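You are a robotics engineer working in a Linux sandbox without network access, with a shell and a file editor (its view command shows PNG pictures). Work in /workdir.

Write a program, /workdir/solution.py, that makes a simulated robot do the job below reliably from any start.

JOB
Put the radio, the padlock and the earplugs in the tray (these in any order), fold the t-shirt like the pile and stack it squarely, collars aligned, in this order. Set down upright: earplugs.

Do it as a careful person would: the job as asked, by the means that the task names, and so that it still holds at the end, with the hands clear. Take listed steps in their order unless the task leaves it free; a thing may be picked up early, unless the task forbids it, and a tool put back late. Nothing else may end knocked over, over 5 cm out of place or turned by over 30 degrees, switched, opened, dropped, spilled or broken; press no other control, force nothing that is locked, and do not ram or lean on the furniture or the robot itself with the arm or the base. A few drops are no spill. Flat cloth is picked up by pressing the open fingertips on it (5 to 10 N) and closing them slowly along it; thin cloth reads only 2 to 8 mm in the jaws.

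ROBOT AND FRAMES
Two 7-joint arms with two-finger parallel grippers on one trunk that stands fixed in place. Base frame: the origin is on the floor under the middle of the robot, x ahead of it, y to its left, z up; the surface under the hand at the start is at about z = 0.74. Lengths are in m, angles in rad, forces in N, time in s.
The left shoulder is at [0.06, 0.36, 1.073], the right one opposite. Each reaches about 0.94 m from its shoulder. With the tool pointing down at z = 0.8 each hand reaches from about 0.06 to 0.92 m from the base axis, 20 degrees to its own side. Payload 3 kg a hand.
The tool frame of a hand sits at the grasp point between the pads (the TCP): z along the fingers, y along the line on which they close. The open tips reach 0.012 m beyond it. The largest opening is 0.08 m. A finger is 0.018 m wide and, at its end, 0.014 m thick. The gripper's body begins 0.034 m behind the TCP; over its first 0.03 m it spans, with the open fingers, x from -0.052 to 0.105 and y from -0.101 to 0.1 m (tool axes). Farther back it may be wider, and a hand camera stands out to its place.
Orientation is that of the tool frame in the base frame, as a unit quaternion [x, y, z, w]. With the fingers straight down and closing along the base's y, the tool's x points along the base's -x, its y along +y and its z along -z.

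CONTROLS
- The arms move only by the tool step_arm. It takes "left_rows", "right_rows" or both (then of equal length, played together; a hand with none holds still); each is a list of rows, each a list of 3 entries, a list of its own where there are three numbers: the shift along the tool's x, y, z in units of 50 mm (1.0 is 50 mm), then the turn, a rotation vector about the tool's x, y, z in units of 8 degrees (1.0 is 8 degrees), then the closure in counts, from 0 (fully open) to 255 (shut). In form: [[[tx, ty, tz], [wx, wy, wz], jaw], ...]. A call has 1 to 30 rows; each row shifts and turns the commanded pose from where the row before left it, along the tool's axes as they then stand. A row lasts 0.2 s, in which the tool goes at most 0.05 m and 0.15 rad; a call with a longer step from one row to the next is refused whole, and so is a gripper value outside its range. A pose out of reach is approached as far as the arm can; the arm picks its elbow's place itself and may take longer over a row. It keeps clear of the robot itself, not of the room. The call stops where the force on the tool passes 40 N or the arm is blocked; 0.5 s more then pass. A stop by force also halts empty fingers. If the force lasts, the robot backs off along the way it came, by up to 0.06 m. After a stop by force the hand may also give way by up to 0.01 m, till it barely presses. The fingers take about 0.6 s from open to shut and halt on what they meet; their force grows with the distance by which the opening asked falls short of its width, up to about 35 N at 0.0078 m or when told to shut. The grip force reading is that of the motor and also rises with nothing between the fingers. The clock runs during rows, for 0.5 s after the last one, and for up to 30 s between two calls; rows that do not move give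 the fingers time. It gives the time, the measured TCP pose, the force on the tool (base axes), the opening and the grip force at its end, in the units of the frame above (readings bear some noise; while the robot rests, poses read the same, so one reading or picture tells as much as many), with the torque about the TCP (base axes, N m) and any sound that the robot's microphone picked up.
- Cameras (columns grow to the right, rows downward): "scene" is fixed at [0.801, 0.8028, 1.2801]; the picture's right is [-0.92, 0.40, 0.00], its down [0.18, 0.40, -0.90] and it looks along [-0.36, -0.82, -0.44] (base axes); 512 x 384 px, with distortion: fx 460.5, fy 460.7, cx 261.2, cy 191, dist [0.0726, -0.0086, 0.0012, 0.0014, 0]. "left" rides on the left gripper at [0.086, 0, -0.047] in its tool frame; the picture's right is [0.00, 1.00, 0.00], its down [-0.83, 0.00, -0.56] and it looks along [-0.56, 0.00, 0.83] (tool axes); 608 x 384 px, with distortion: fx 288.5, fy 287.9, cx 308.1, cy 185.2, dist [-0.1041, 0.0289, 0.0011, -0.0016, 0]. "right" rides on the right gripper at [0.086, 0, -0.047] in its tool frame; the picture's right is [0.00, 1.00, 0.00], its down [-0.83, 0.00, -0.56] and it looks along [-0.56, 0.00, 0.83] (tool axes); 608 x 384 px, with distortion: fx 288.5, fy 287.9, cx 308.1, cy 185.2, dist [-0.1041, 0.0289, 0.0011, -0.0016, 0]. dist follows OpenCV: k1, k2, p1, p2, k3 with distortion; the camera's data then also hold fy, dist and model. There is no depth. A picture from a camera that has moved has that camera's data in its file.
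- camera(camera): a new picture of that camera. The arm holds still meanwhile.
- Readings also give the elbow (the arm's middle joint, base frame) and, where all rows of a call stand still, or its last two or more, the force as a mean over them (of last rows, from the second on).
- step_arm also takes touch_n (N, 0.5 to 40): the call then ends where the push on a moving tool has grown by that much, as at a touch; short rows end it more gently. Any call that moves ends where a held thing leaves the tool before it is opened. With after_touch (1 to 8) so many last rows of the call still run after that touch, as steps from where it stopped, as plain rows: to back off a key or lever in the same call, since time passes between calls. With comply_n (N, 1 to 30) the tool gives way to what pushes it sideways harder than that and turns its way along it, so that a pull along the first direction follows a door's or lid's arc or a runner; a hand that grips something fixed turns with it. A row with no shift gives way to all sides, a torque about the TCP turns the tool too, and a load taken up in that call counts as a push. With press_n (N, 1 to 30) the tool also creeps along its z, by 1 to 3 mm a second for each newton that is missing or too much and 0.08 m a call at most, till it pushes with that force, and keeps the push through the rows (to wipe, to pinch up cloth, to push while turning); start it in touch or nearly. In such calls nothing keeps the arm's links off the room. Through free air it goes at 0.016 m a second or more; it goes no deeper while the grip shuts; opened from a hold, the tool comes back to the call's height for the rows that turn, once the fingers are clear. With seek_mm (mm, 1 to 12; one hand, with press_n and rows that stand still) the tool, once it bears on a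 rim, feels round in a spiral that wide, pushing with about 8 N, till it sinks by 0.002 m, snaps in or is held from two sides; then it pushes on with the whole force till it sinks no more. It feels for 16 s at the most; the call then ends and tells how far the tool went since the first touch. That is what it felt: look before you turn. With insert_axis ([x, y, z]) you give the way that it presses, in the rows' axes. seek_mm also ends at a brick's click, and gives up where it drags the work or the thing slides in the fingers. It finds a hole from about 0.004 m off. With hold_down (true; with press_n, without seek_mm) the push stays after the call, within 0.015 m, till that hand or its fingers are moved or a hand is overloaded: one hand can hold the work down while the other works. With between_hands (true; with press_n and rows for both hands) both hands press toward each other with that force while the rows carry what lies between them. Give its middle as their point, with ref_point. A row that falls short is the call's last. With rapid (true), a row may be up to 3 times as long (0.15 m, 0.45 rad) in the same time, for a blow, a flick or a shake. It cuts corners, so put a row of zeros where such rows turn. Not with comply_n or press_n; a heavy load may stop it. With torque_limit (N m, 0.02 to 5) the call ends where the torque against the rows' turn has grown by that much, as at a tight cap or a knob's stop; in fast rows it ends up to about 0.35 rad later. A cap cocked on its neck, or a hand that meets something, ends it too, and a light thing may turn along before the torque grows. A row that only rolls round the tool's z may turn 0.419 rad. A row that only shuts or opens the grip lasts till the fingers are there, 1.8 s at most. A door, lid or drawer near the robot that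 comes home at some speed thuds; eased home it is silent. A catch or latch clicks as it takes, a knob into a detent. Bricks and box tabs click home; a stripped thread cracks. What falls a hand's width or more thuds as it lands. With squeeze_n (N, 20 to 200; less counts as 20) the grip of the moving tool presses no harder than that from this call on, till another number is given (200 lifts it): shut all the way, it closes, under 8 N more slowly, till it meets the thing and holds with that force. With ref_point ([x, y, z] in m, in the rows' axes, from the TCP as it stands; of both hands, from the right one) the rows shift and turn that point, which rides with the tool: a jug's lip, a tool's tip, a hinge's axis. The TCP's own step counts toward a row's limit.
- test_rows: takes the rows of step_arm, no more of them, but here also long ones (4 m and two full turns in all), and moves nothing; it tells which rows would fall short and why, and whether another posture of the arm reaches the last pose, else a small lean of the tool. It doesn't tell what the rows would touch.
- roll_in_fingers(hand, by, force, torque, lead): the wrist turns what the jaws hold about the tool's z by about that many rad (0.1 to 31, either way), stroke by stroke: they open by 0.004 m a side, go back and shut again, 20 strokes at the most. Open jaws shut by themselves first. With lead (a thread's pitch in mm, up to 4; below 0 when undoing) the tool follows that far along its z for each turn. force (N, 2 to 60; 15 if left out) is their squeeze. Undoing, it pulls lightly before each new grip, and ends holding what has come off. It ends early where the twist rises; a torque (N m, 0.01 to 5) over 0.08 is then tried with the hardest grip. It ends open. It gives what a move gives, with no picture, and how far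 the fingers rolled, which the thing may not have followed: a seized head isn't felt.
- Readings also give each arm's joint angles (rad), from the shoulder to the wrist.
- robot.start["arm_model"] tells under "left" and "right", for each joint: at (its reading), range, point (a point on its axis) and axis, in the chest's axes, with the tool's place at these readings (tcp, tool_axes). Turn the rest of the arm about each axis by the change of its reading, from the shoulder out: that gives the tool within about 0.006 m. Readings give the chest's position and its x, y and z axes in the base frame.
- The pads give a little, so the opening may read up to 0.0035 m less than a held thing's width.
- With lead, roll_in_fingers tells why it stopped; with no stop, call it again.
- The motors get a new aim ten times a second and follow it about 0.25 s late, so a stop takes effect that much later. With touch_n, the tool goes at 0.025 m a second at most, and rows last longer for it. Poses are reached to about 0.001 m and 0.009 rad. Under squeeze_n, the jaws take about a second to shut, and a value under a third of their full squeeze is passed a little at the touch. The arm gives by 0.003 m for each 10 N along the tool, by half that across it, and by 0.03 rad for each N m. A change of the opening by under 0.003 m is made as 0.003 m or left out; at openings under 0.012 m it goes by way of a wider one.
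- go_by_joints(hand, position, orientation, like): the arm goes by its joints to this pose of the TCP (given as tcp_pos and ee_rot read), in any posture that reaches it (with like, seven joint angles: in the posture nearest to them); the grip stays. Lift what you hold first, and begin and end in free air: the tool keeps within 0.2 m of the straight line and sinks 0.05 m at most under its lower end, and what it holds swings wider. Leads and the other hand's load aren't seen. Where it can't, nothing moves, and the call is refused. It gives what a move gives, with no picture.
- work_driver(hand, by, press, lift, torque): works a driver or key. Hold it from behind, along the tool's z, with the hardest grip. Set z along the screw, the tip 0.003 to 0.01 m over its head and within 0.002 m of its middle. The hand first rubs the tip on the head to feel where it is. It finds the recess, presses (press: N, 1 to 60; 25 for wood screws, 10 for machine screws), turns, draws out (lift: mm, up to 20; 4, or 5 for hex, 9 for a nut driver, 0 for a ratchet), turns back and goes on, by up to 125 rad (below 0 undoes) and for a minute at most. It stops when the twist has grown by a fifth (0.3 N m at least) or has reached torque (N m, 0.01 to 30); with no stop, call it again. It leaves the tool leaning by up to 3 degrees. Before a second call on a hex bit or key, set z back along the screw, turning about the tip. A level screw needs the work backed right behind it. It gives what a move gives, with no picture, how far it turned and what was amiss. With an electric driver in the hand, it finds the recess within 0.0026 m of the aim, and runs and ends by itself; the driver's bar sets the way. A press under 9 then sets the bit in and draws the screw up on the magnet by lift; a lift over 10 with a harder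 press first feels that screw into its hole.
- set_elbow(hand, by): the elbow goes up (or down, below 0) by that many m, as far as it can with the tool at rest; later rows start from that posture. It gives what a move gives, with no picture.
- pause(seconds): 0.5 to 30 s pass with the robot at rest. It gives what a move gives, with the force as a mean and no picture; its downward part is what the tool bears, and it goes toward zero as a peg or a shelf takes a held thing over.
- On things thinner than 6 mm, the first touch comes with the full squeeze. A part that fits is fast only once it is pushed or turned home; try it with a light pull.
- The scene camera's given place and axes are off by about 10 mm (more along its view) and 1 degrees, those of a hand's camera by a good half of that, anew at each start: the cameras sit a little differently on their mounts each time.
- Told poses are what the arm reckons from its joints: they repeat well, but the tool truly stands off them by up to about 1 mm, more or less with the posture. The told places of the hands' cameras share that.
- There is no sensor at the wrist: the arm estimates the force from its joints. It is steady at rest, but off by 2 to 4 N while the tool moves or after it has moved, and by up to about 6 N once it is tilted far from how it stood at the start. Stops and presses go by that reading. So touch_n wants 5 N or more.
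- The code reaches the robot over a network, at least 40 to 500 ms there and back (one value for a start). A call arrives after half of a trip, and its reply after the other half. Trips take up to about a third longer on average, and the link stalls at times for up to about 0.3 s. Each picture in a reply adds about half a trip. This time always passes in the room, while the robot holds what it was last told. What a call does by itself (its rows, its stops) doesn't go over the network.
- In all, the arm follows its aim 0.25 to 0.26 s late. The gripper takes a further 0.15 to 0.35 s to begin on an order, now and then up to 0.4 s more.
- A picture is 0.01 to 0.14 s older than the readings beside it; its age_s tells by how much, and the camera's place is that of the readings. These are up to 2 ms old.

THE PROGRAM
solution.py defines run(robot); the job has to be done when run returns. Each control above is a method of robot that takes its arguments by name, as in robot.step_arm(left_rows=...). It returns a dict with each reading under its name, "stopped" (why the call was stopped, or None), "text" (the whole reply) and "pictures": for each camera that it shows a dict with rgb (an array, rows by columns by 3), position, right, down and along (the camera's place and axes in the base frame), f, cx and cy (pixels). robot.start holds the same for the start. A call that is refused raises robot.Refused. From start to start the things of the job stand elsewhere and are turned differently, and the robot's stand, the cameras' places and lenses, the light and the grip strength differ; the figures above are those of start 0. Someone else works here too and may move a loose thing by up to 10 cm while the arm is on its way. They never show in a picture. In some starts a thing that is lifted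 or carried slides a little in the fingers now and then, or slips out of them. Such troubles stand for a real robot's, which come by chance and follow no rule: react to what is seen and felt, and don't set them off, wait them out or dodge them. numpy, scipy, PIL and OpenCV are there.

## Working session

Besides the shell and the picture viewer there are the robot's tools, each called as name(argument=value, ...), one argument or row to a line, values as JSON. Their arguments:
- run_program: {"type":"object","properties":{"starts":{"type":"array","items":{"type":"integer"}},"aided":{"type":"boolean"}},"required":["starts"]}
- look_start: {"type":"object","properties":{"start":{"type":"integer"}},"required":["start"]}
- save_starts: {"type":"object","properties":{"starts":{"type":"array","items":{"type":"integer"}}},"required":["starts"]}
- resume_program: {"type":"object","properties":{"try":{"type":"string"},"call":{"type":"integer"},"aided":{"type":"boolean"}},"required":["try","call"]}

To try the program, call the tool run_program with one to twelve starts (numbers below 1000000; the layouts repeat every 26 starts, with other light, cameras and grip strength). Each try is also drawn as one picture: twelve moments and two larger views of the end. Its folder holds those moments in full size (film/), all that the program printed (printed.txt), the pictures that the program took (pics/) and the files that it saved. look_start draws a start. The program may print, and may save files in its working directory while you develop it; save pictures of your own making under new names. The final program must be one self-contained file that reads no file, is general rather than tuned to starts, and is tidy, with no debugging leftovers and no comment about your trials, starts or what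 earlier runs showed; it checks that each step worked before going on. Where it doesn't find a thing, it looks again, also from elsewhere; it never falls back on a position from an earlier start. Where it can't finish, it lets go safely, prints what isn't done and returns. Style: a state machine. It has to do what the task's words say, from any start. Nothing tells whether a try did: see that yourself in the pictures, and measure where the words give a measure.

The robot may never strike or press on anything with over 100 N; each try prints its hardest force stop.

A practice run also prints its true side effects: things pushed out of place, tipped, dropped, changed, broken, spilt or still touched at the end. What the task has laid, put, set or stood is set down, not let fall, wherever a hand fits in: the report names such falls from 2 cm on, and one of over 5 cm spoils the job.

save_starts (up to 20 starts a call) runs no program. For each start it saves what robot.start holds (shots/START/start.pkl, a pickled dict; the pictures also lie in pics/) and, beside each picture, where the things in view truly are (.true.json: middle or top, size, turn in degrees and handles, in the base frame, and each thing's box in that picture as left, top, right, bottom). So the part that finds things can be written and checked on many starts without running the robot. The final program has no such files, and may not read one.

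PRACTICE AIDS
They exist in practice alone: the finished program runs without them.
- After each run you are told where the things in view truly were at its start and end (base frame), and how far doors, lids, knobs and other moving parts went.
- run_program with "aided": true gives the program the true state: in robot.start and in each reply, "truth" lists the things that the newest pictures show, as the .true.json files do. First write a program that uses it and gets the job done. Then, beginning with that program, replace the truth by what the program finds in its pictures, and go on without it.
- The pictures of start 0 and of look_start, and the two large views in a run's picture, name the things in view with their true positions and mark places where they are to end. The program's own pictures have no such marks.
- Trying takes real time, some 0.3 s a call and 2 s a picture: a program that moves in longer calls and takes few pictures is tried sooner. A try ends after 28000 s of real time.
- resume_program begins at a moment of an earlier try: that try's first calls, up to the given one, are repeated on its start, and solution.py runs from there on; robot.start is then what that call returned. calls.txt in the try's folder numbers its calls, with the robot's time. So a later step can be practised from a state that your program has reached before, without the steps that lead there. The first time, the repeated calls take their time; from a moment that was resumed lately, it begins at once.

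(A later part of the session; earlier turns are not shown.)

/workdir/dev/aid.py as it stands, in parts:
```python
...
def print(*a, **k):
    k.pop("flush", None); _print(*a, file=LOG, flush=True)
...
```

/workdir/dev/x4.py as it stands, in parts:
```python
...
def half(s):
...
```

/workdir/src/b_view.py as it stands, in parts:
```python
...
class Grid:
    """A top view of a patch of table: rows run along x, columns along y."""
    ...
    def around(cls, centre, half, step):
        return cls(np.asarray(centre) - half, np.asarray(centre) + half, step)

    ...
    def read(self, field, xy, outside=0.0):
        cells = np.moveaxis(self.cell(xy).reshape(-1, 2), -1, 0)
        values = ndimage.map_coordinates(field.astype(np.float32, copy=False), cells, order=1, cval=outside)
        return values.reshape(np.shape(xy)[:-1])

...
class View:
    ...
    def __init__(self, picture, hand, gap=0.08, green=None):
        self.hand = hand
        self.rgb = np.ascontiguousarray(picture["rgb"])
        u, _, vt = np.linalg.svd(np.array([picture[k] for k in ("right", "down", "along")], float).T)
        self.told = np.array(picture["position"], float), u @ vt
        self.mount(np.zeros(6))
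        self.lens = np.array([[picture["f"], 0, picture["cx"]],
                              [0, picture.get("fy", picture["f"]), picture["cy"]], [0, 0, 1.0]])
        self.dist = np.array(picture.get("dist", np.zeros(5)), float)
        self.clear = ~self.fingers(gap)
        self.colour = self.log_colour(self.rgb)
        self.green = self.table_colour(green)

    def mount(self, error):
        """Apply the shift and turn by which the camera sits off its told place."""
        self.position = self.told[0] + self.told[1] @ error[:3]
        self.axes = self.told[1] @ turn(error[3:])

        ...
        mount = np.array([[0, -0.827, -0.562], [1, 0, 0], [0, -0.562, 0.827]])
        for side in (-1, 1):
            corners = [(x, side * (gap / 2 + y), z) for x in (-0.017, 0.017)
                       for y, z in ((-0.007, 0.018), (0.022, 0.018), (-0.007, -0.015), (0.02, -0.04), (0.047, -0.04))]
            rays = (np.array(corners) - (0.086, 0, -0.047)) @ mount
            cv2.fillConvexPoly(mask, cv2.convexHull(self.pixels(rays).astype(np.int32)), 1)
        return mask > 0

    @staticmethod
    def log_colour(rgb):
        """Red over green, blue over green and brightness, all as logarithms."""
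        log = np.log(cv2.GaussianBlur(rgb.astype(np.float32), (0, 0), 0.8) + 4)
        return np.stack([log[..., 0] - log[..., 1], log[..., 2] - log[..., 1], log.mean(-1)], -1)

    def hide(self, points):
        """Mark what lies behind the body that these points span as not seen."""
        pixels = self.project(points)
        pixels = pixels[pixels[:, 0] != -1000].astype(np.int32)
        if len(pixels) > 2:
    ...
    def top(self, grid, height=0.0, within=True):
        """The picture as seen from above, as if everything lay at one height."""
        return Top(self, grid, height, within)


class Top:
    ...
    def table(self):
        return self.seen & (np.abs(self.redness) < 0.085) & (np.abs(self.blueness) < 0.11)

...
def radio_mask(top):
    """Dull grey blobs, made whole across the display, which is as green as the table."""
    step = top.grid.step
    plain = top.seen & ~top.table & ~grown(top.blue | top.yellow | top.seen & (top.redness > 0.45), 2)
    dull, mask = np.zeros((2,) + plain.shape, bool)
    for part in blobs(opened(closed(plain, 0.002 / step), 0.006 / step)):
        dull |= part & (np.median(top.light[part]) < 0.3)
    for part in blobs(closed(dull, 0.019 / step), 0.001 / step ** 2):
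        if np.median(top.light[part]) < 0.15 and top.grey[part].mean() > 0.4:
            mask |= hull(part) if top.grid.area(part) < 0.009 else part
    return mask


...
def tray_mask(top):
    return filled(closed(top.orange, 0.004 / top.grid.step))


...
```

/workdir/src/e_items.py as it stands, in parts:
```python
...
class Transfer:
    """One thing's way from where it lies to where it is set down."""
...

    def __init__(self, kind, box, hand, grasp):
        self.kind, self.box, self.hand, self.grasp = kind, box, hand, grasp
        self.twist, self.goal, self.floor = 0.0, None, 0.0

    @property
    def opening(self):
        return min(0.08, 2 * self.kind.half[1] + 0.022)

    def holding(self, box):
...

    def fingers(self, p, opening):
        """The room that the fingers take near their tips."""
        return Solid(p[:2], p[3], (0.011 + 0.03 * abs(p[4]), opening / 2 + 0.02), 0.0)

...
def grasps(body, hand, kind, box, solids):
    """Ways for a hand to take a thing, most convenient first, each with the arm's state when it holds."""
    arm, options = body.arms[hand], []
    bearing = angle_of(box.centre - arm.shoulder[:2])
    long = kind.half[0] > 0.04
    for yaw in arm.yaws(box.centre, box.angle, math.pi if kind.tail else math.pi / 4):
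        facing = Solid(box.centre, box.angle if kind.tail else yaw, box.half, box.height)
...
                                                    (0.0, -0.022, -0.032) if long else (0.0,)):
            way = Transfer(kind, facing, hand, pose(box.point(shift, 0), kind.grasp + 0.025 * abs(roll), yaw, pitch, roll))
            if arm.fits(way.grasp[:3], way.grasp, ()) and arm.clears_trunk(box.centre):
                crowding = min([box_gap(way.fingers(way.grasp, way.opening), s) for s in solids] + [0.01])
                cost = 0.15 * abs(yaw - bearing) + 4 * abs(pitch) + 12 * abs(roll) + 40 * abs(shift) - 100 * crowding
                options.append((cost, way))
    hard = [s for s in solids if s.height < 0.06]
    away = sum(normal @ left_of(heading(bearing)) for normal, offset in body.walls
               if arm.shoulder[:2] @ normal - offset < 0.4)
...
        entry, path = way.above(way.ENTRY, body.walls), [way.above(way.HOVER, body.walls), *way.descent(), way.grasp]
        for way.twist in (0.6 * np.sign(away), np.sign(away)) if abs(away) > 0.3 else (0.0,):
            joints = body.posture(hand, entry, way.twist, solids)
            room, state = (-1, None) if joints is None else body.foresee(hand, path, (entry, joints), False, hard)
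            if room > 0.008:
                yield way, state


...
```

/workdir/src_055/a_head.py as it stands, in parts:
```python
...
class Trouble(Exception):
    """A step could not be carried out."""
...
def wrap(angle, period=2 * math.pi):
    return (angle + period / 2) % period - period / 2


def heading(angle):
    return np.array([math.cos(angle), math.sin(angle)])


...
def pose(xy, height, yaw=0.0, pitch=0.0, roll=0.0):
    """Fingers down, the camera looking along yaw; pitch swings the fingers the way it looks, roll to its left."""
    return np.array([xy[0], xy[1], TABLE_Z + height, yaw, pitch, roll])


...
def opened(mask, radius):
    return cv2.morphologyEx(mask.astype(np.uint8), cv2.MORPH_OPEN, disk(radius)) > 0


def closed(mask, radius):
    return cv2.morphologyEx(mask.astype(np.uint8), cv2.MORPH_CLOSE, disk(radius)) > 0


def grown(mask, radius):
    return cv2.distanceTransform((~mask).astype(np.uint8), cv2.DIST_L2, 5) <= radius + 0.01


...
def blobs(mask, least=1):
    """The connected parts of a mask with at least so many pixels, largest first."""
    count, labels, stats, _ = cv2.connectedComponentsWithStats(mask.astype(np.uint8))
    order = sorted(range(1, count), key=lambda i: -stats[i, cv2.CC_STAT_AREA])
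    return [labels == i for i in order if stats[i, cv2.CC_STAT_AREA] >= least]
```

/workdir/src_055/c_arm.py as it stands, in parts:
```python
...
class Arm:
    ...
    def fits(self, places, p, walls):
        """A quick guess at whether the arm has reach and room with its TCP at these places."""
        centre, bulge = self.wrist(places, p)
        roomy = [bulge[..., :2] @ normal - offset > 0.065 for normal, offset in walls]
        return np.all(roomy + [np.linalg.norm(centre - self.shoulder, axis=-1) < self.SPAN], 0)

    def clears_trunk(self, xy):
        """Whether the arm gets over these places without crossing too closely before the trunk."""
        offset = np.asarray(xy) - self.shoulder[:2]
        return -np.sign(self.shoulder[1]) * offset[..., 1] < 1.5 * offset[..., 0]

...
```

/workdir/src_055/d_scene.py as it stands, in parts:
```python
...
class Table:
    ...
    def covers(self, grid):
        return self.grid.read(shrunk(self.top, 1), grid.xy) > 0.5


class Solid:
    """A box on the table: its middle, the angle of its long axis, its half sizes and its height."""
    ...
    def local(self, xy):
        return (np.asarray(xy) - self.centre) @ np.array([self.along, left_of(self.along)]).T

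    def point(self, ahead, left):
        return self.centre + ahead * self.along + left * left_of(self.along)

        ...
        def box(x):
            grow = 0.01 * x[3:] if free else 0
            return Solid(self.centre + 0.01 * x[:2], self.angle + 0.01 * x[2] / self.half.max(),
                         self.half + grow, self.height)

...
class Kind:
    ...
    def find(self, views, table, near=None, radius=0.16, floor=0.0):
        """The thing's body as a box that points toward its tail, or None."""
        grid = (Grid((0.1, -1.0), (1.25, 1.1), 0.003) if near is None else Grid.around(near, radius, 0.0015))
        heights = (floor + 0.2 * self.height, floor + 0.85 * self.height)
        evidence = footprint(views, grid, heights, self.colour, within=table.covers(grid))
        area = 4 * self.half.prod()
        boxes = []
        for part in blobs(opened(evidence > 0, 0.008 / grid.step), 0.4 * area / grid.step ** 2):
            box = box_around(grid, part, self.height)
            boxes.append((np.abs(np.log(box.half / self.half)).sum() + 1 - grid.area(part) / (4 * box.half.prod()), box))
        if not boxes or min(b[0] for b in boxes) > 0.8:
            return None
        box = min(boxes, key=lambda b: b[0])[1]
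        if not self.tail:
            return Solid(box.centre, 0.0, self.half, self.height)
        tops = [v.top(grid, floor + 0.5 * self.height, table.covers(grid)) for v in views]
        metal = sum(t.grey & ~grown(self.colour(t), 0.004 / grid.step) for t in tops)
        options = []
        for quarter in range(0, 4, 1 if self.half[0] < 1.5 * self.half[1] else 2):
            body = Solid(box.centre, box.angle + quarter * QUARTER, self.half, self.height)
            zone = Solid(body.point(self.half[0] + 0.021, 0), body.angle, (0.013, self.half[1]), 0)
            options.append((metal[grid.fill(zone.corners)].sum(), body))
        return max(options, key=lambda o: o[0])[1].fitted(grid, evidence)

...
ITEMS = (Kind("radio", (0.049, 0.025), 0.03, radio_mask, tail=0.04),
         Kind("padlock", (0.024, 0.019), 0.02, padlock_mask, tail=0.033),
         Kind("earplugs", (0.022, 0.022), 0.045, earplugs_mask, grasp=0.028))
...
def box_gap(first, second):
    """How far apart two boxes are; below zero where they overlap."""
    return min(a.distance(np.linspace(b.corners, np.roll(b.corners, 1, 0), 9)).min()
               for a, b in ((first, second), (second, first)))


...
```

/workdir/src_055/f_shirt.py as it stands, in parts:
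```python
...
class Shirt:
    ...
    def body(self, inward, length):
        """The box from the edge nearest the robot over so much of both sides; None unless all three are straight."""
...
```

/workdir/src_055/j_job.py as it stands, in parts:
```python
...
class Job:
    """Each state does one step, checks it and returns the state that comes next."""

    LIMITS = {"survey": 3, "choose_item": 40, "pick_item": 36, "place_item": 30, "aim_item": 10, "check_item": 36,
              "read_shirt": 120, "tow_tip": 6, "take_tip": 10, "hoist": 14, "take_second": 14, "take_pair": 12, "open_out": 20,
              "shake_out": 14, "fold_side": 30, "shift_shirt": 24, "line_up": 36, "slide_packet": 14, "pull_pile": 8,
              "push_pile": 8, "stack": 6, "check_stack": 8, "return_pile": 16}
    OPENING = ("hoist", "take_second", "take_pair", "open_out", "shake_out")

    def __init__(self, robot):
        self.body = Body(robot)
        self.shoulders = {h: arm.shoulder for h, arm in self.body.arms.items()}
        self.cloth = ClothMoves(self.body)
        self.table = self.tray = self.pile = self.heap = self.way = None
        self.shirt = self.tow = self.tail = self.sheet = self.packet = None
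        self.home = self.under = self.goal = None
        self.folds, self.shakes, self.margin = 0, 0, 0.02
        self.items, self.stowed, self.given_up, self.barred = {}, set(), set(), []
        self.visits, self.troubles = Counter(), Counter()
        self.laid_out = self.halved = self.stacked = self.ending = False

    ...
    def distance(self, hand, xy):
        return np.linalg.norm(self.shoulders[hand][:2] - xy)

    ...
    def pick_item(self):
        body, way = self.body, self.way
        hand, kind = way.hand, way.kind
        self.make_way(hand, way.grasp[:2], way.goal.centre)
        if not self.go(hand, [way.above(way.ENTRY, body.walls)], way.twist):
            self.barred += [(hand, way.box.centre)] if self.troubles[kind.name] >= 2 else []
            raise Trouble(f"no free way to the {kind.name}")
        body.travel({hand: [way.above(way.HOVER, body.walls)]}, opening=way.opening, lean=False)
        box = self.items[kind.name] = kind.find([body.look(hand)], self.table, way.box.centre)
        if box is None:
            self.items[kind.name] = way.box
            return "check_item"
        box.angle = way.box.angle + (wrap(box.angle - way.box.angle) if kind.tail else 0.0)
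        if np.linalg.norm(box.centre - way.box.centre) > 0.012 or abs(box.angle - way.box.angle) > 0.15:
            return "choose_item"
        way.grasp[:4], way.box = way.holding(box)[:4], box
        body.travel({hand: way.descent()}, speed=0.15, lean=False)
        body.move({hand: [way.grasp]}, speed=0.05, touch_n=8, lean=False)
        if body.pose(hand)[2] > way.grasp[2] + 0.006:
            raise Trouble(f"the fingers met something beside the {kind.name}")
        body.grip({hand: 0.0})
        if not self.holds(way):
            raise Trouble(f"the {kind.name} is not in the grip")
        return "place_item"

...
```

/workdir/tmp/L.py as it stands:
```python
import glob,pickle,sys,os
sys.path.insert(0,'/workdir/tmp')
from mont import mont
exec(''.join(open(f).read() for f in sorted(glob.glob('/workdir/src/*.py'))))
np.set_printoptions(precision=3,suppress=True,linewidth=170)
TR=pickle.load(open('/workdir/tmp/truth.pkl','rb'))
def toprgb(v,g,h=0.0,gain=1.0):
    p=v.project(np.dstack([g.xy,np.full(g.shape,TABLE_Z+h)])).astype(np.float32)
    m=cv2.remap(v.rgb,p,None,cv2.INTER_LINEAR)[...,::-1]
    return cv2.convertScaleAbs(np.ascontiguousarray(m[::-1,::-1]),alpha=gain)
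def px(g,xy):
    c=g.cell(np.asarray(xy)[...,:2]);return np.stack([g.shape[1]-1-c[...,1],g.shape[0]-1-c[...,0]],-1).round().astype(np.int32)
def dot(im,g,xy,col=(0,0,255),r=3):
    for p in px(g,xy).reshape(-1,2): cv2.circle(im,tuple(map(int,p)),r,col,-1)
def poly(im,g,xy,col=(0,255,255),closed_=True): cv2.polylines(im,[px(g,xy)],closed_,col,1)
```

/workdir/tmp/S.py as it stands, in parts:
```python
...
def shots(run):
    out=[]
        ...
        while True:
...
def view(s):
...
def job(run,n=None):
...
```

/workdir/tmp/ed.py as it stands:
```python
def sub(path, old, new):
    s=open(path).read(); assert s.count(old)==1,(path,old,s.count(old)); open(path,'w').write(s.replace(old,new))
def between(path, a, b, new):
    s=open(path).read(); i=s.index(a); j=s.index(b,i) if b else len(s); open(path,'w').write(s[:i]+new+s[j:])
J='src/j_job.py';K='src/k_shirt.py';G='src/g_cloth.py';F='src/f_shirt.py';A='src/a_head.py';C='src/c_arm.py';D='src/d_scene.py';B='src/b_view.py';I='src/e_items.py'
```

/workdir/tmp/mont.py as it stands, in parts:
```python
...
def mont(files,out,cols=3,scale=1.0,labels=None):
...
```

View /workdir/tmp/b.png

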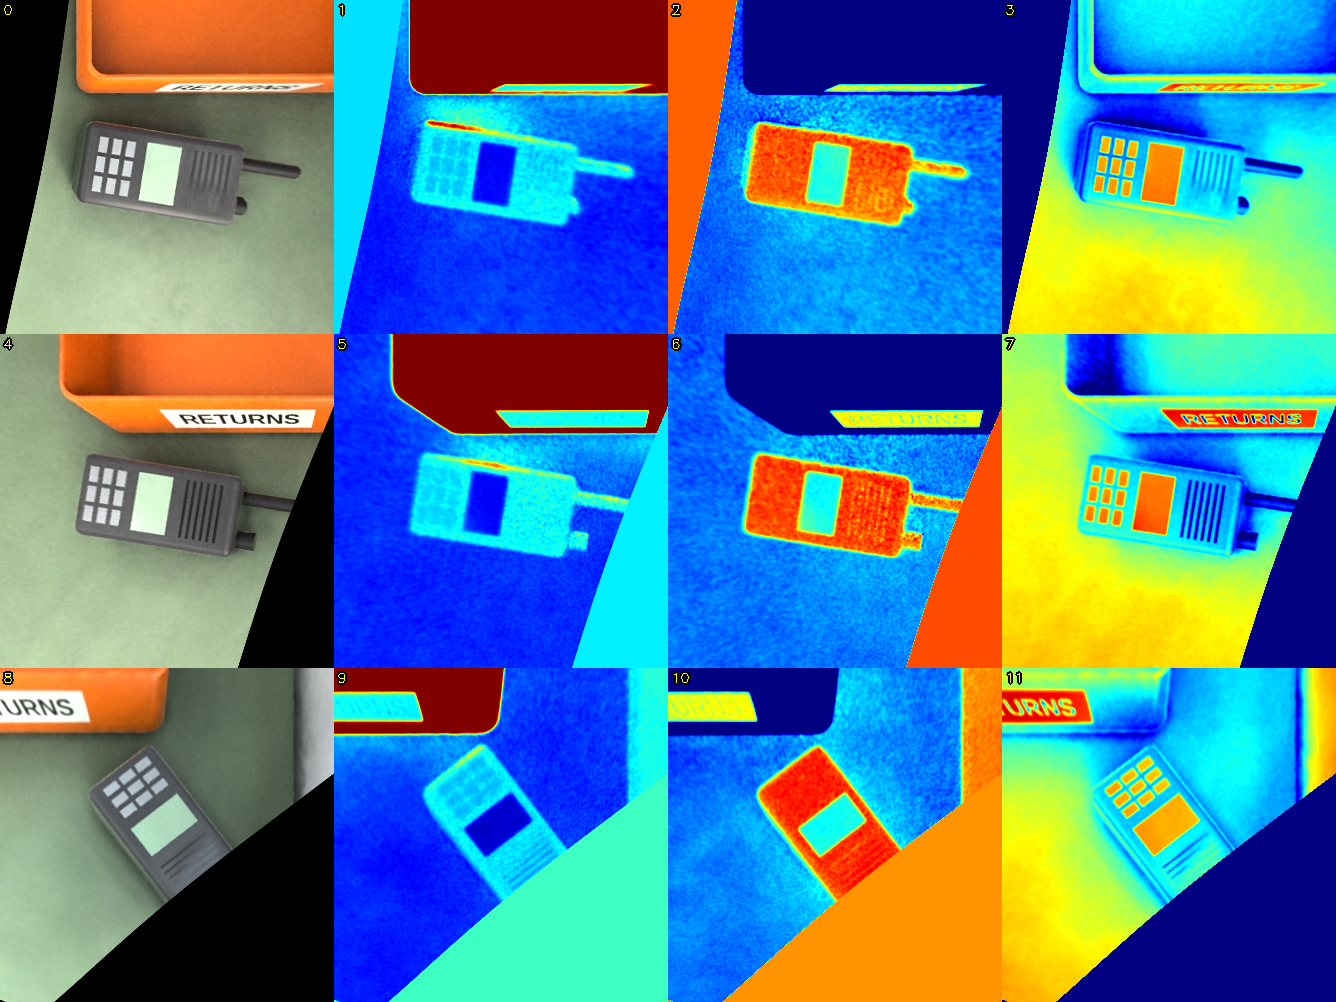

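```bash
cd /workdir; export PYTHONPATH=$PYTHONPATH:tmp; python3 - <<'E'
from ed import *
sub(B,'''    plain = top.seen & ~top.table & ~grown(top.blue | top.yellow | top.seen & (top.redness > 0.45), 2)
''','''    plain = top.seen & (top.blueness > 0.1) & ~grown(top.blue | top.yellow | top.seen & (top.redness > 0.45), 2)
''')
sub(D,'''        metal = sum(t.grey & ~grown(self.colour(t), 0.004 / grid.step) for t in tops)
''','''        metal = sum((t.grey & ~grown(self.colour(t), 0.004 / grid.step)) + 0.06 * ~t.seen for t in tops)
''')
sub(I,'''    def __init__(self, kind, box, hand, grasp):
        self.kind, self.box, self.hand, self.grasp = kind, box, hand, grasp
        self.twist, self.goal, self.floor = 0.0, None, 0.0

    @property
    def opening(self):
        return min(0.08, 2 * self.kind.half[1] + 0.022)
''','''    def __init__(self, kind, box, hand, grasp, play):
        self.kind, self.box, self.hand, self.grasp = kind, box, hand, grasp
        self.opening = 2 * kind.half[1] + play
        self.twist, self.goal, self.floor = 0.0, None, 0.0
''')
between(I,'''        for pitch, roll, shift in itertools.product(''','''    hard = [s for s in solids''','''        for pitch, roll, shift in itertools.product((0.0, -0.2, 0.13, -0.3, -0.4), (0.0, -0.17, 0.17) if long else (0.0,),
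                                                    (0.0, -0.022, 0.022, -0.032) if long else (0.0,)):
            grasp = pose(box.point(shift, 0), kind.grasp + 0.025 * abs(roll), yaw, pitch, roll)
            if arm.fits(grasp[:3], grasp, ()) and arm.clears_trunk(box.centre):
                gap = min([box_gap(Transfer.fingers(grasp, 2 * kind.half[1]), s) for s in solids] + [0.021])
                cost = 0.15 * abs(yaw - bearing) + 4 * abs(pitch) + 12 * abs(roll) + 40 * abs(shift)
                way = Transfer(kind, facing, hand, grasp, np.clip(2 * gap - 0.004, 0.011, 0.022))
                options.append((cost - 60 * gap - 200 * min(gap, 0.005), way))
''')
sub(I,'''    def fingers(self, p, opening):
''','''    @staticmethod
    def fingers(p, opening):
''')
between(J,'''        if box is None:
            self.items[kind.name] = way.box
''','''        way.grasp[:4], way.box =''','''        if box is None:
            self.items[kind.name] = way.box
            raise Trouble(f"the {kind.name} is not where it was seen")
        shift, slack = np.linalg.norm(box.centre - way.box.centre), 1 + self.surprises[kind.name] / 2
        turned = wrap(box.angle - way.box.angle, math.pi if shift < 0.02 else 2 * math.pi) if kind.tail else 0.0
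        box.angle = way.box.angle + turned
        if shift > 0.012 * slack or abs(turned) > 0.15 * slack:
            self.surprises[kind.name] += 1
            return "choose_item"
''')
sub(J,'''        self.visits, self.troubles = Counter(), Counter()
''','''        self.visits, self.troubles, self.surprises = Counter(), Counter(), Counter()
''')
E
grep -n "def between" -A8 tmp/ed.py; sed -n '/def pick_item/,/return "place_item"/p' src/j_job.py; sed -n '/^def grasps/,/yield way/p' src/e_items.py
cat > tmp/r2.py <<'E'
from S import *
import importlib.util
OLD={}
exec(''.join(open(f).read() for f in sorted(glob.glob('/workdir/src_055/*.py'))),OLD)
errs={0:[],1:[]}
for d in sorted(glob.glob('runs/05[0-6]_*')+glob.glob('runs/04[0-9]_*')+glob.glob('runs/03[0-9]_*')):
    run=d[5:]
    try: S=shots(run);j=job(run,15)
    except Exception as e: continue
    if j.table is None: continue
    for ki,name,off in ((0,'radio',0.02),(1,'padlock',0.0165)):
      k=ITEMS[ki];k0=OLD['ITEMS'][ki]
      done=set()
      for i,x in enumerate(S):
        if x['state'] in ('pick_item','check_item') and x['state'] not in done:
            t=[t for n,t in x['truth'].items() if name in n]
            if not t or x['hand']=='scene': continue
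            ang=np.radians(t[0]['yaw']+90)
            c=np.array(t[0]['centre'][:2])-off*heading(ang)
            if np.linalg.norm(x['pic']['position'][:2]-c)>0.15: continue
            if x['state']=='check_item' and j.tray.distance(c)>0: continue
            done.add(x['state']);v=view(x);fl=0.004*(x['state']=='check_item')
            a,b=k0.find([v],j.table,c,floor=fl),k.find([v],j.table,c,floor=fl)
            f=lambda b: (99,99,9) if b is None else (*np.round(1000*b.local(c),1),round(float(wrap(b.angle-ang)),2))
            if ki==0 and not fl:errs[0].append(f(a));errs[1].append(f(b))
            if max(np.abs(f(b))/(5,3.5,0.08))>1 and ki==0 or (abs(f(a)[2]-f(b)[2])>0.5): print(run,name,i,x['state'],np.array(f(a)),np.array(f(b)),flush=True)
for e in errs.values(): print(len(e),np.median(np.abs(e),0),np.percentile(np.abs(e),90,0))
E
time python3 tmp/r2.py
```

```text
3:def between(path, a, b, new):
4-    s=open(path).read(); i=s.index(a); j=s.index(b,i) if b else len(s); open(path,'w').write(s[:i]+new+s[j:])
5-J='src/j_job.py';K='src/k_shirt.py';G='src/g_cloth.py';F='src/f_shirt.py';A='src/a_head.py';C='src/c_arm.py';D='src/d_scene.py';B='src/b_view.py';I='src/e_items.py'
    def pick_item(self):
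        body, way = self.body, self.way
        hand, kind = way.hand, way.kind
        self.make_way(hand, way.grasp[:2], way.goal.centre)
        if not self.go(hand, [way.above(way.ENTRY, body.walls)], way.twist):
            self.barred += [(hand, way.box.centre)] if self.troubles[kind.name] >= 2 else []
            raise Trouble(f"no free way to the {kind.name}")
        body.travel({hand: [way.above(way.HOVER, body.walls)]}, opening=way.opening, lean=False)
        box = self.items[kind.name] = kind.find([body.look(hand)], self.table, way.box.centre)
        if box is None:
            self.items[kind.name] = way.box
            raise Trouble(f"the {kind.name} is not where it was seen")
        shift, slack = np.linalg.norm(box.centre - way.box.centre), 1 + self.surprises[kind.name] / 2
        turned = wrap(box.angle - way.box.angle, math.pi if shift < 0.02 else 2 * math.pi) if kind.tail else 0.0
        box.angle = way.box.angle + turned
        if shift > 0.012 * slack or abs(turned) > 0.15 * slack:
            self.surprises[kind.name] += 1
            return "choose_item"
        way.grasp[:4], way.box = way.holding(box)[:4], box
        body.travel({hand: way.descent()}, speed=0.15, lean=False)
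        body.move({hand: [way.grasp]}, speed=0.05, touch_n=8, lean=False)
        if body.pose(hand)[2] > way.grasp[2] + 0.006:
            raise Trouble(f"the fingers met something beside the {kind.name}")
        body.grip({hand: 0.0})
        if not self.holds(way):
            raise Trouble(f"the {kind.name} is not in the grip")
        return "place_item"
def grasps(body, hand, kind, box, solids):
    """Ways for a hand to take a thing, most convenient first, each with the arm's state when it holds."""
    arm, options = body.arms[hand], []
    bearing = angle_of(box.centre - arm.shoulder[:2])
    long = kind.half[0] > 0.04
    for yaw in arm.yaws(box.centre, box.angle, math.pi if kind.tail else math.pi / 4):
        facing = Solid(box.centre, box.angle if kind.tail else yaw, box.half, box.height)
        for pitch, roll, shift in itertools.product((0.0, -0.2, 0.13, -0.3, -0.4), (0.0, -0.17, 0.17) if long else (0.0,),
                                                    (0.0, -0.022, 0.022, -0.032) if long else (0.0,)):
            grasp = pose(box.point(shift, 0), kind.grasp + 0.025 * abs(roll), yaw, pitch, roll)
            if arm.fits(grasp[:3], grasp, ()) and arm.clears_trunk(box.centre):
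                gap = min([box_gap(Transfer.fingers(grasp, 2 * kind.half[1]), s) for s in solids] + [0.021])
                cost = 0.15 * abs(yaw - bearing) + 4 * abs(pitch) + 12 * abs(roll) + 40 * abs(shift)
                way = Transfer(kind, facing, hand, grasp, np.clip(2 * gap - 0.004, 0.011, 0.022))
                options.append((cost - 60 * gap - 200 * min(gap, 0.005), way))
    hard = [s for s in solids if s.height < 0.06]
    away = sum(normal @ left_of(heading(bearing)) for normal, offset in body.walls
               if arm.shoulder[:2] @ normal - offset < 0.4)
    for _, way in sorted(options, key=lambda o: o[0]):
        entry, path = way.above(way.ENTRY, body.walls), [way.above(way.HOVER, body.walls), *way.descent(), way.grasp]
        for way.twist in (0.6 * np.sign(away), np.sign(away)) if abs(away) > 0.3 else (0.0,):
            joints = body.posture(hand, entry, way.twist, solids)
            room, state = (-1, None) if joints is None else body.foresee(hand, path, (entry, joints), False, hard)
            if room > 0.008:
                yield way, state
040_start19 radio 11 check_item [5.2 1.8 0. ] [5.2 1.8 0. ]
043_start32 radio 16 check_item [ 5.6  0.2 -0. ] [ 5.6  0.2 -0. ]
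053_start55 radio 11 check_item [6.4  0.7  0.01] [6.4  0.7  0.01]
054_start63 radio 11 check_item [ 4.9  -0.2  -0.02] [99 99  9]
055_start66 radio 9 pick_item [99 99  9] [99 99  9]
055_start66 radio 30 check_item [ 5.4  -0.7   0.01] [ 5.4  -0.7   0.01]
055_start75 radio 13 check_item [ 7.1 -3.5 -0. ] [ 7.1 -3.5 -0. ]
056_start103 radio 9 pick_item [-0.5   0.4   3.14] [-0.8 -0.4 -0. ]
056_start92 radio 9 pick_item [99 99  9] [11.8  -2.4  -0.04]
57 [1.5 0.6 0. ] [2.94 1.84 0.01]
57 [1.7  0.7  0.01] [2.64 1.38 0.01]
real	0m21.174s
user	0m20.430s
sys	0m0.995s
```

```bash
cd /workdir; export PYTHONPATH=$PYTHONPATH:tmp; cat > tmp/r5.py <<'E'
from S import *
ims=[];k=ITEMS[0]
for a in sys.argv[1:]:
    run,i=a.split(':');x=shots(run)[int(i)];j=job(run,15)
    t=x['truth']['radio'];ang=np.radians(t['yaw']+90);c=np.array(t['centre'][:2])-0.02*heading(ang)
    v=view(x);g=Grid.around(c,0.105,0.0015);t=v.top(g,0.0255,j.table.covers(g))
    im=toprgb(v,g,0.0255,1.5);poly(im,g,Solid(c,ang,k.half,0).corners);ims.append(im)
    for f,lo,hi in ((t.redness,-0.1,0.5),(t.blueness,-0.1,0.3),(t.light,-1.2,0.8)):
        ims.append(cv2.applyColorMap(np.uint8(np.clip((f-lo)/(hi-lo),0,1)*255),cv2.COLORMAP_JET)[::-1,::-1].copy())
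    ims.append(np.dstack([k.colour(t)*255]*3).astype(np.uint8)[::-1,::-1].copy())
mont(ims,'tmp/a.png',5,2.0)
E
python3 tmp/r5.py 054_start63:11 055_start66:9 056_start92:9
```

```text
(no output)
```

View /workdir/tmp/a.png

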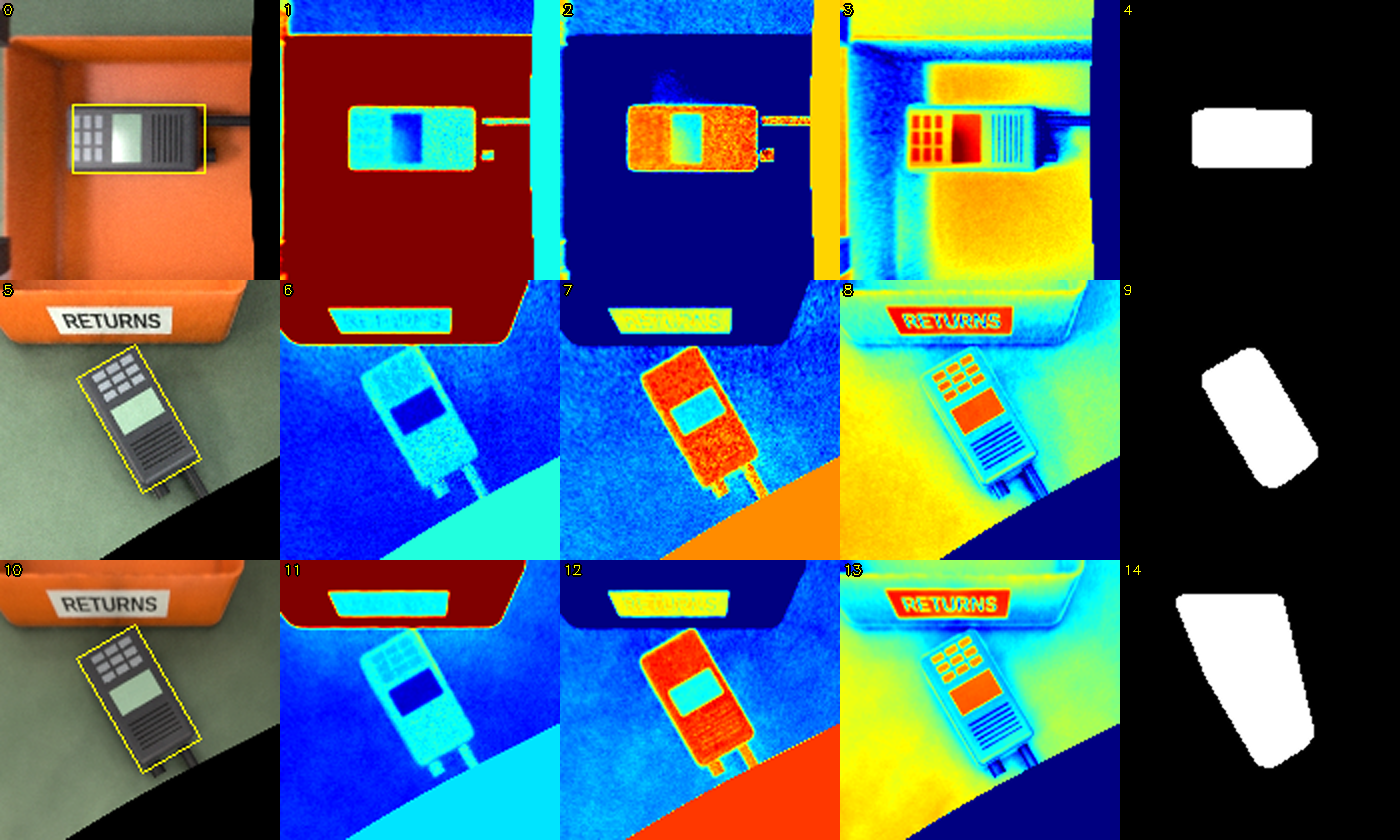

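```bash
cd /workdir; export PYTHONPATH=$PYTHONPATH:tmp; python3 - <<'E'
from ed import *
between(B,'''    step = top.grid.step
    plain = top.seen & (top.blueness > 0.1)''','''        if np.median(top.light[part]) < 0.15''','''    step, coloured = top.grid.step, grown(top.blue | top.yellow | top.seen & (top.redness > 0.45), 2)
    plain = opened(closed(top.seen & (top.blueness > 0.1) & ~coloured, 0.002 / step), 0.006 / step)
    mask = np.zeros_like(plain)
    for part in blobs(closed(plain, 0.019 / step) & ~coloured, 0.001 / step ** 2):
''')
E
python3 tmp/r2.py; cat > tmp/r6.py <<'E'
from S import *
# survey regression: radio and padlock from all survey views
for d in sorted(glob.glob('runs/05[3-6]_*')):
    run=d[5:]
    try: S=shots(run);j=job(run,15)
    except Exception as e: continue
    if j.table is None: continue
    V=[x for x in S if x['state'] in ('survey','') and x['hand']!='scene']
    vs=[view(x) for x in V]
    for v in vs: v.mount(j.body.mounts[v.hand])
    out=[]
    for ki,name,off in ((0,'radio',0.02),(1,'padlock',0.0165)):
        t=V[-1]['truth'].get(name)
        if not t: continue
        ang=np.radians(t['yaw']+90);c=np.array(t['centre'][:2])-off*heading(ang)
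        b=ITEMS[ki].find(vs,j.table)
        out+=[(99,99,9) if b is None else (*np.round(1000*b.local(c),1),round(float(wrap(b.angle-ang,np.pi if ki else 2*np.pi)),2))]
    print(run,np.array(out).ravel(),flush=True)
E
python3 tmp/r6.py
```

```text
040_start19 radio 11 check_item [5.2 1.8 0. ] [5.2 1.8 0. ]
043_start32 radio 16 check_item [ 5.6  0.2 -0. ] [ 5.6  0.2 -0. ]
053_start55 radio 11 check_item [6.4  0.7  0.01] [6.4  0.7  0.01]
055_start66 radio 9 pick_item [99 99  9] [-2.2   2.2   3.12]
055_start66 radio 30 check_item [ 5.4  -0.7   0.01] [ 5.4  -0.7   0.01]
055_start75 radio 13 check_item [ 7.1 -3.5 -0. ] [ 7.1 -3.5 -0. ]
056_start103 radio 9 pick_item [-0.5   0.4   3.14] [-0.8 -0.4 -0. ]
056_start92 radio 9 pick_item [99 99  9] [-2.6   0.6   3.12]
57 [1.5 0.6 0. ] [2.94 1.84 0.01]
57 [1.7  0.6  0.01] [2.6  1.3  0.01]
053_start52 [-0.1   0.   -0.01  1.8   0.8  -0.03]
053_start53 [-2.7  -0.2  -0.02  1.4   0.6   0.  ]
053_start54 [ 0.3   0.6   0.    1.9  -3.2   0.02]
053_start55 [ 0.9   0.8  -0.01  0.6  -0.6   0.01]
053_start60 [-0.9   1.2   0.01  1.8  -0.9  -0.  ]
053_start61 [-1.4  -0.2  -0.01  2.5   1.9  -0.  ]
054_start63 [-1.8  -0.1   0.02  1.4   1.8  -0.02]
054_start67 [-1.2  -0.3   0.01  2.3  -0.1  -0.01]
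054_start68 [-0.7   1.2  -0.    1.2  -2.8   0.02]
054_start69 [-0.4   0.8   0.01  2.9   1.2  -0.  ]
054_start70 [-1.2  -1.3   0.    1.2  -0.4  -0.01]
054_start71 [-1.4   0.5  -0.01  2.5  -0.7  -0.01]
055_start57 [-0.3  -0.5  -0.01  1.7   0.7   0.01]
055_start62 [-1.1  -0.1   0.01  0.9  -0.1  -0.04]
055_start64 [-1.4   0.    0.    2.2  -0.9   0.01]
055_start65 [-1.8   0.5  -0.    2.2   1.5  -0.02]
055_start66 [-2.  -2.5  0.   2.7 -0.2 -0. ]
055_start72 [ 0.3   0.8  -0.    1.6  -1.3  -0.02]
055_start74 [-0.6  -0.4  -0.    1.9   0.8  -0.02]
055_start75 [-2.9  -1.1  -0.    1.    1.    0.01]
055_start76 [-2.7   0.1   0.03  3.6  -0.8  -0.01]
055_start77 [-2.    0.3   0.03  1.8   0.4  -0.04]
055_start95 [ 0.1  -0.6  -0.    1.6   0.8   0.02]
056_start100 [-0.9   0.9  -0.01  1.3   0.2   0.  ]
056_start101 [-3.   -1.2  -0.01  1.    0.5   0.01]
056_start102 [-1.1  -1.3   0.01  2.3   0.6   0.  ]
056_start103 [-2.5   1.9   0.02  0.5  -0.3   0.03]
056_start121 [-0.6   0.3  -0.03  1.9   0.    0.02]
056_start82 [-0.6   0.4   0.01  1.8  -2.7  -0.01]
056_start84 [-1.5   1.2  -0.02  1.8   0.4  -0.01]
056_start89 [-2.2 -0.4  0.   1.4  1.6 -0. ]
056_start92 [ 0.2  -0.5  -0.02  2.5   0.2  -0.  ]
056_start93 [-0.1  -1.2  -0.01  1.7   2.   -0.02]
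056_start97 [-1.1   0.1  -0.02  1.3  -3.1   0.02]
056_start98 [-0.7  -0.3  -0.    2.1  -1.    0.03]
```

```bash
cd /workdir; export PYTHONPATH=$PYTHONPATH:tmp; python3 - <<'E'
from ed import *
sub(D,'''(t.grey & ~grown(self.colour(t), 0.004 / grid.step)) + 0.06 * ~t.seen for t in tops)''','''(t.grey & ~grown(self.colour(t), 0.004 / grid.step)) * (1 - 0.9 * tray_mask(t)) + 0.06 * ~t.seen
                    for t in tops)''')
E
python3 tmp/r2.py; grep -E "^STATE|TROUBLE" runs/056_start92/log.txt | awk '{printf "%s %s; ", $2, $4}'; echo; awk '/STATE fold_half/{c++} c==1' runs/056_start92/log.txt | head -70 | cut -c1-260
```

```text
040_start19 radio 11 check_item [5.2 1.8 0. ] [5.2 1.8 0. ]
040_start8 padlock 14 check_item [ 5.1  -1.2  -0.06] [-5.1   1.2   3.08]
043_start30 padlock 14 check_item [-1.2 -0.5  0. ] [ 1.2   0.5  -3.14]
043_start32 radio 16 check_item [ 5.6  0.2 -0. ] [ 5.6  0.2 -0. ]
043_start32 padlock 19 check_item [-2.2  -0.   -0.01] [2.2  0.   3.13]
043_start33 padlock 14 check_item [-0.6   0.3  -0.01] [ 0.6  -0.3   3.13]
053_start53 radio 16 check_item [-1.4  0.3  0. ] [ 1.4  -0.3  -3.14]
053_start53 padlock 19 check_item [0.3  1.   0.01] [-0.3  -1.   -3.13]
053_start55 radio 11 check_item [6.4  0.7  0.01] [6.4  0.7  0.01]
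053_start61 radio 11 check_item [-3.1 -1.2 -0. ] [3.1  1.2  3.14]
054_start69 radio 11 check_item [-3.1  0.2 -0. ] [ 3.1  -0.2   3.14]
055_start64 padlock 14 check_item [4.3  0.6  0.01] [-4.3  -0.6  -3.13]
055_start65 radio 11 check_item [-3.2 -1.2  0. ] [ 3.2   1.2  -3.14]
055_start66 radio 9 pick_item [99 99  9] [ 2.2  -2.2  -0.02]
055_start66 radio 30 check_item [ 5.4  -0.7   0.01] [ 5.4  -0.7   0.01]
055_start75 radio 13 check_item [ 7.1 -3.5 -0. ] [ 7.1 -3.5 -0. ]
055_start75 padlock 16 check_item [-3.6  1.   0. ] [ 3.6  -1.   -3.14]
056_start102 padlock 14 check_item [-1.2  1.   0. ] [ 1.2  -1.   -3.14]
056_start103 radio 9 pick_item [-0.5   0.4   3.14] [-0.8 -0.4 -0. ]
056_start84 padlock 14 check_item [-1.6   1.   -0.01] [ 1.6  -1.    3.13]
056_start92 radio 9 pick_item [99 99  9] [ 2.6  -0.6  -0.03]
056_start97 padlock 14 check_item [-0.7 -1.3  0. ] [ 0.7   1.3  -3.14]
57 [1.5 0.6 0. ] [2.94 1.84 0.01]
57 [1.7  0.6  0.01] [2.6  1.3  0.01]
survey #0; choose_item #14; pick_item #14; check_item #17; choose_item #18; pick_item #18; check_item #22; choose_item #23; pick_item #23; check_item #27; choose_item #28; pick_item #28; check_item #32; choose_item #36; pick_item #36; choose_item #39; pick_item #39; choose_item #43; pick_item #43; check_item #47; choose_item #51; pick_item #51; choose_item #54; pick_item #54; check_item #58; choose_item #59; pick_item #59; check_item #63; choose_item #64; pick_item #64; check_item #68; choose_item #69; pick_item #69; choose_item #73; pick_item #73; check_item #77; choose_item #81; pick_item #81; choose_item #84; pick_item #84; check_item #88; choose_item #89; pick_item #89; choose_item #93; pick_item #93; check_item #97; choose_item #101; pick_item #101; check_item #104; choose_item #108; pick_item #108; check_item #111; choose_item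 #115; pick_item #115; check_item #118; choose_item #122; pick_item #122; check_item #125; choose_item #129; pick_item #129; choose_item #132; pick_item #132; check_item #136; choose_item #137; pick_item #137; check_item #141; choose_item #142; pick_item #142; check_item #146; choose_item #147; pick_item #147; check_item #151; choose_item #152; pick_item #152; choose_item #156; pick_item #156; place_item #163; check_item #169; choose_item #170; pick_item #170; place_item #177; check_item #183; choose_item #184; pick_item #184; place_item #192; check_item #198; choose_item #199; read_shirt #199; tow_tip #205; tow_tip #215; take_second #223; open_out #228; read_shirt #231; shake_out #235; read_shirt #242; fold_side #246; read_shirt #251; fold_side #255; read_shirt #260; fold_side #264; read_shirt #269; fold_side #273; read_shirt #282; shift_shirt #286; read_shirt #292; fold_half #295; fold_half cloth; read_shirt #303; fold_half #306; fold_half cloth; read_shirt #314; read_shirt arm; read_shirt #316; shift_shirt #321; read_shirt #327; fold_half #330; fold_half cloth; read_shirt #338; fold_half #343; fold_half cloth; read_shirt #351; fold_half #356; 
STATE fold_half after #295 cpu 31.4
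  #296 [406.6|2363] step n=8 {'rapid': True} l:[0.785 0.087 0.801] g30.4 F[ 0. -0.  0.] r:[ 0.788 -0.07   0.8  ] g30.0 F[ 0. -1. -1.] 
  #297 [407.7|2372] step n=2  l:[0.784 0.086 0.762] g30.4 F[1. 1. 1.] r:[ 0.788 -0.071  0.762] g30.0 F[-0. -1. -1.] 
  #298 [411.0|2410] step n=11 {'press_n': 7} l:[0.773 0.076 0.758] g4.2 F[2. 2. 7.] r:[ 0.778 -0.061  0.758] g1.9 F[ 1. -2.  7.] 
  #299 [412.4|2431] step n=24  l:[0.747 0.078 0.831] g4.2 F[ 1. -0.  0.] r:[ 0.75  -0.064  0.83 ] g0.8 F[ 1.  0. -1.] stopped in row 4 (right hand): the held thing left the tool; the comma
TROUBLE fold_half the cloth left the fingers line 1908
  #300 [413.8|2451] step n=4  l:[0.771 0.077 0.766] g4.2 F[ 0. -0.  1.] 
  #301 [415.0|2465] step n=3  l:[0.771 0.077 0.769] g30.0 F[ 0. -1. -1.] 
  #302 [416.8|2475] step n=6  l:[0.772 0.077 0.89 ] g30.0 F[-1. -0. -1.] 
  #303 [418.1|2477] step n=3  r:[ 0.75  -0.064  0.891] g0.8 F[ 0. -0. -1.] 
STATE read_shirt after #303 cpu 31.7
  #304 [421.0|2481] step n=6 {'rapid': True} l:[0.52  0.225 1.19 ] g79.8 F[ 0. -1.  0.] r:[ 0.52  -0.124  1.189] g79.4 F[ 0.  0. -1.] 
  #305 look left shot 91
  #306 look right shot 92
   SHIRT -> fold_half [[0.369, -0.033, 0.004], [0.387, 0.017, 0.017], [0.706, 0.076, 0.02], [0.67, 0.013, 0.012], [0.814, 0.026, 0.002]] open 0.47 top 0.781 c [0.598, 0.014] PILE [([0.723, 0.525], -100.0), ([0.732, 0.52], -103.0)]
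   area 0.08 sheet (array([0.585, 0.01 ]), array([0.474, 0.352]), 0.063) packet None pile (array([0.712, 0.519]), array([0.219, 0.201]), np.float64(-0.192)) goal -0.0 False
```

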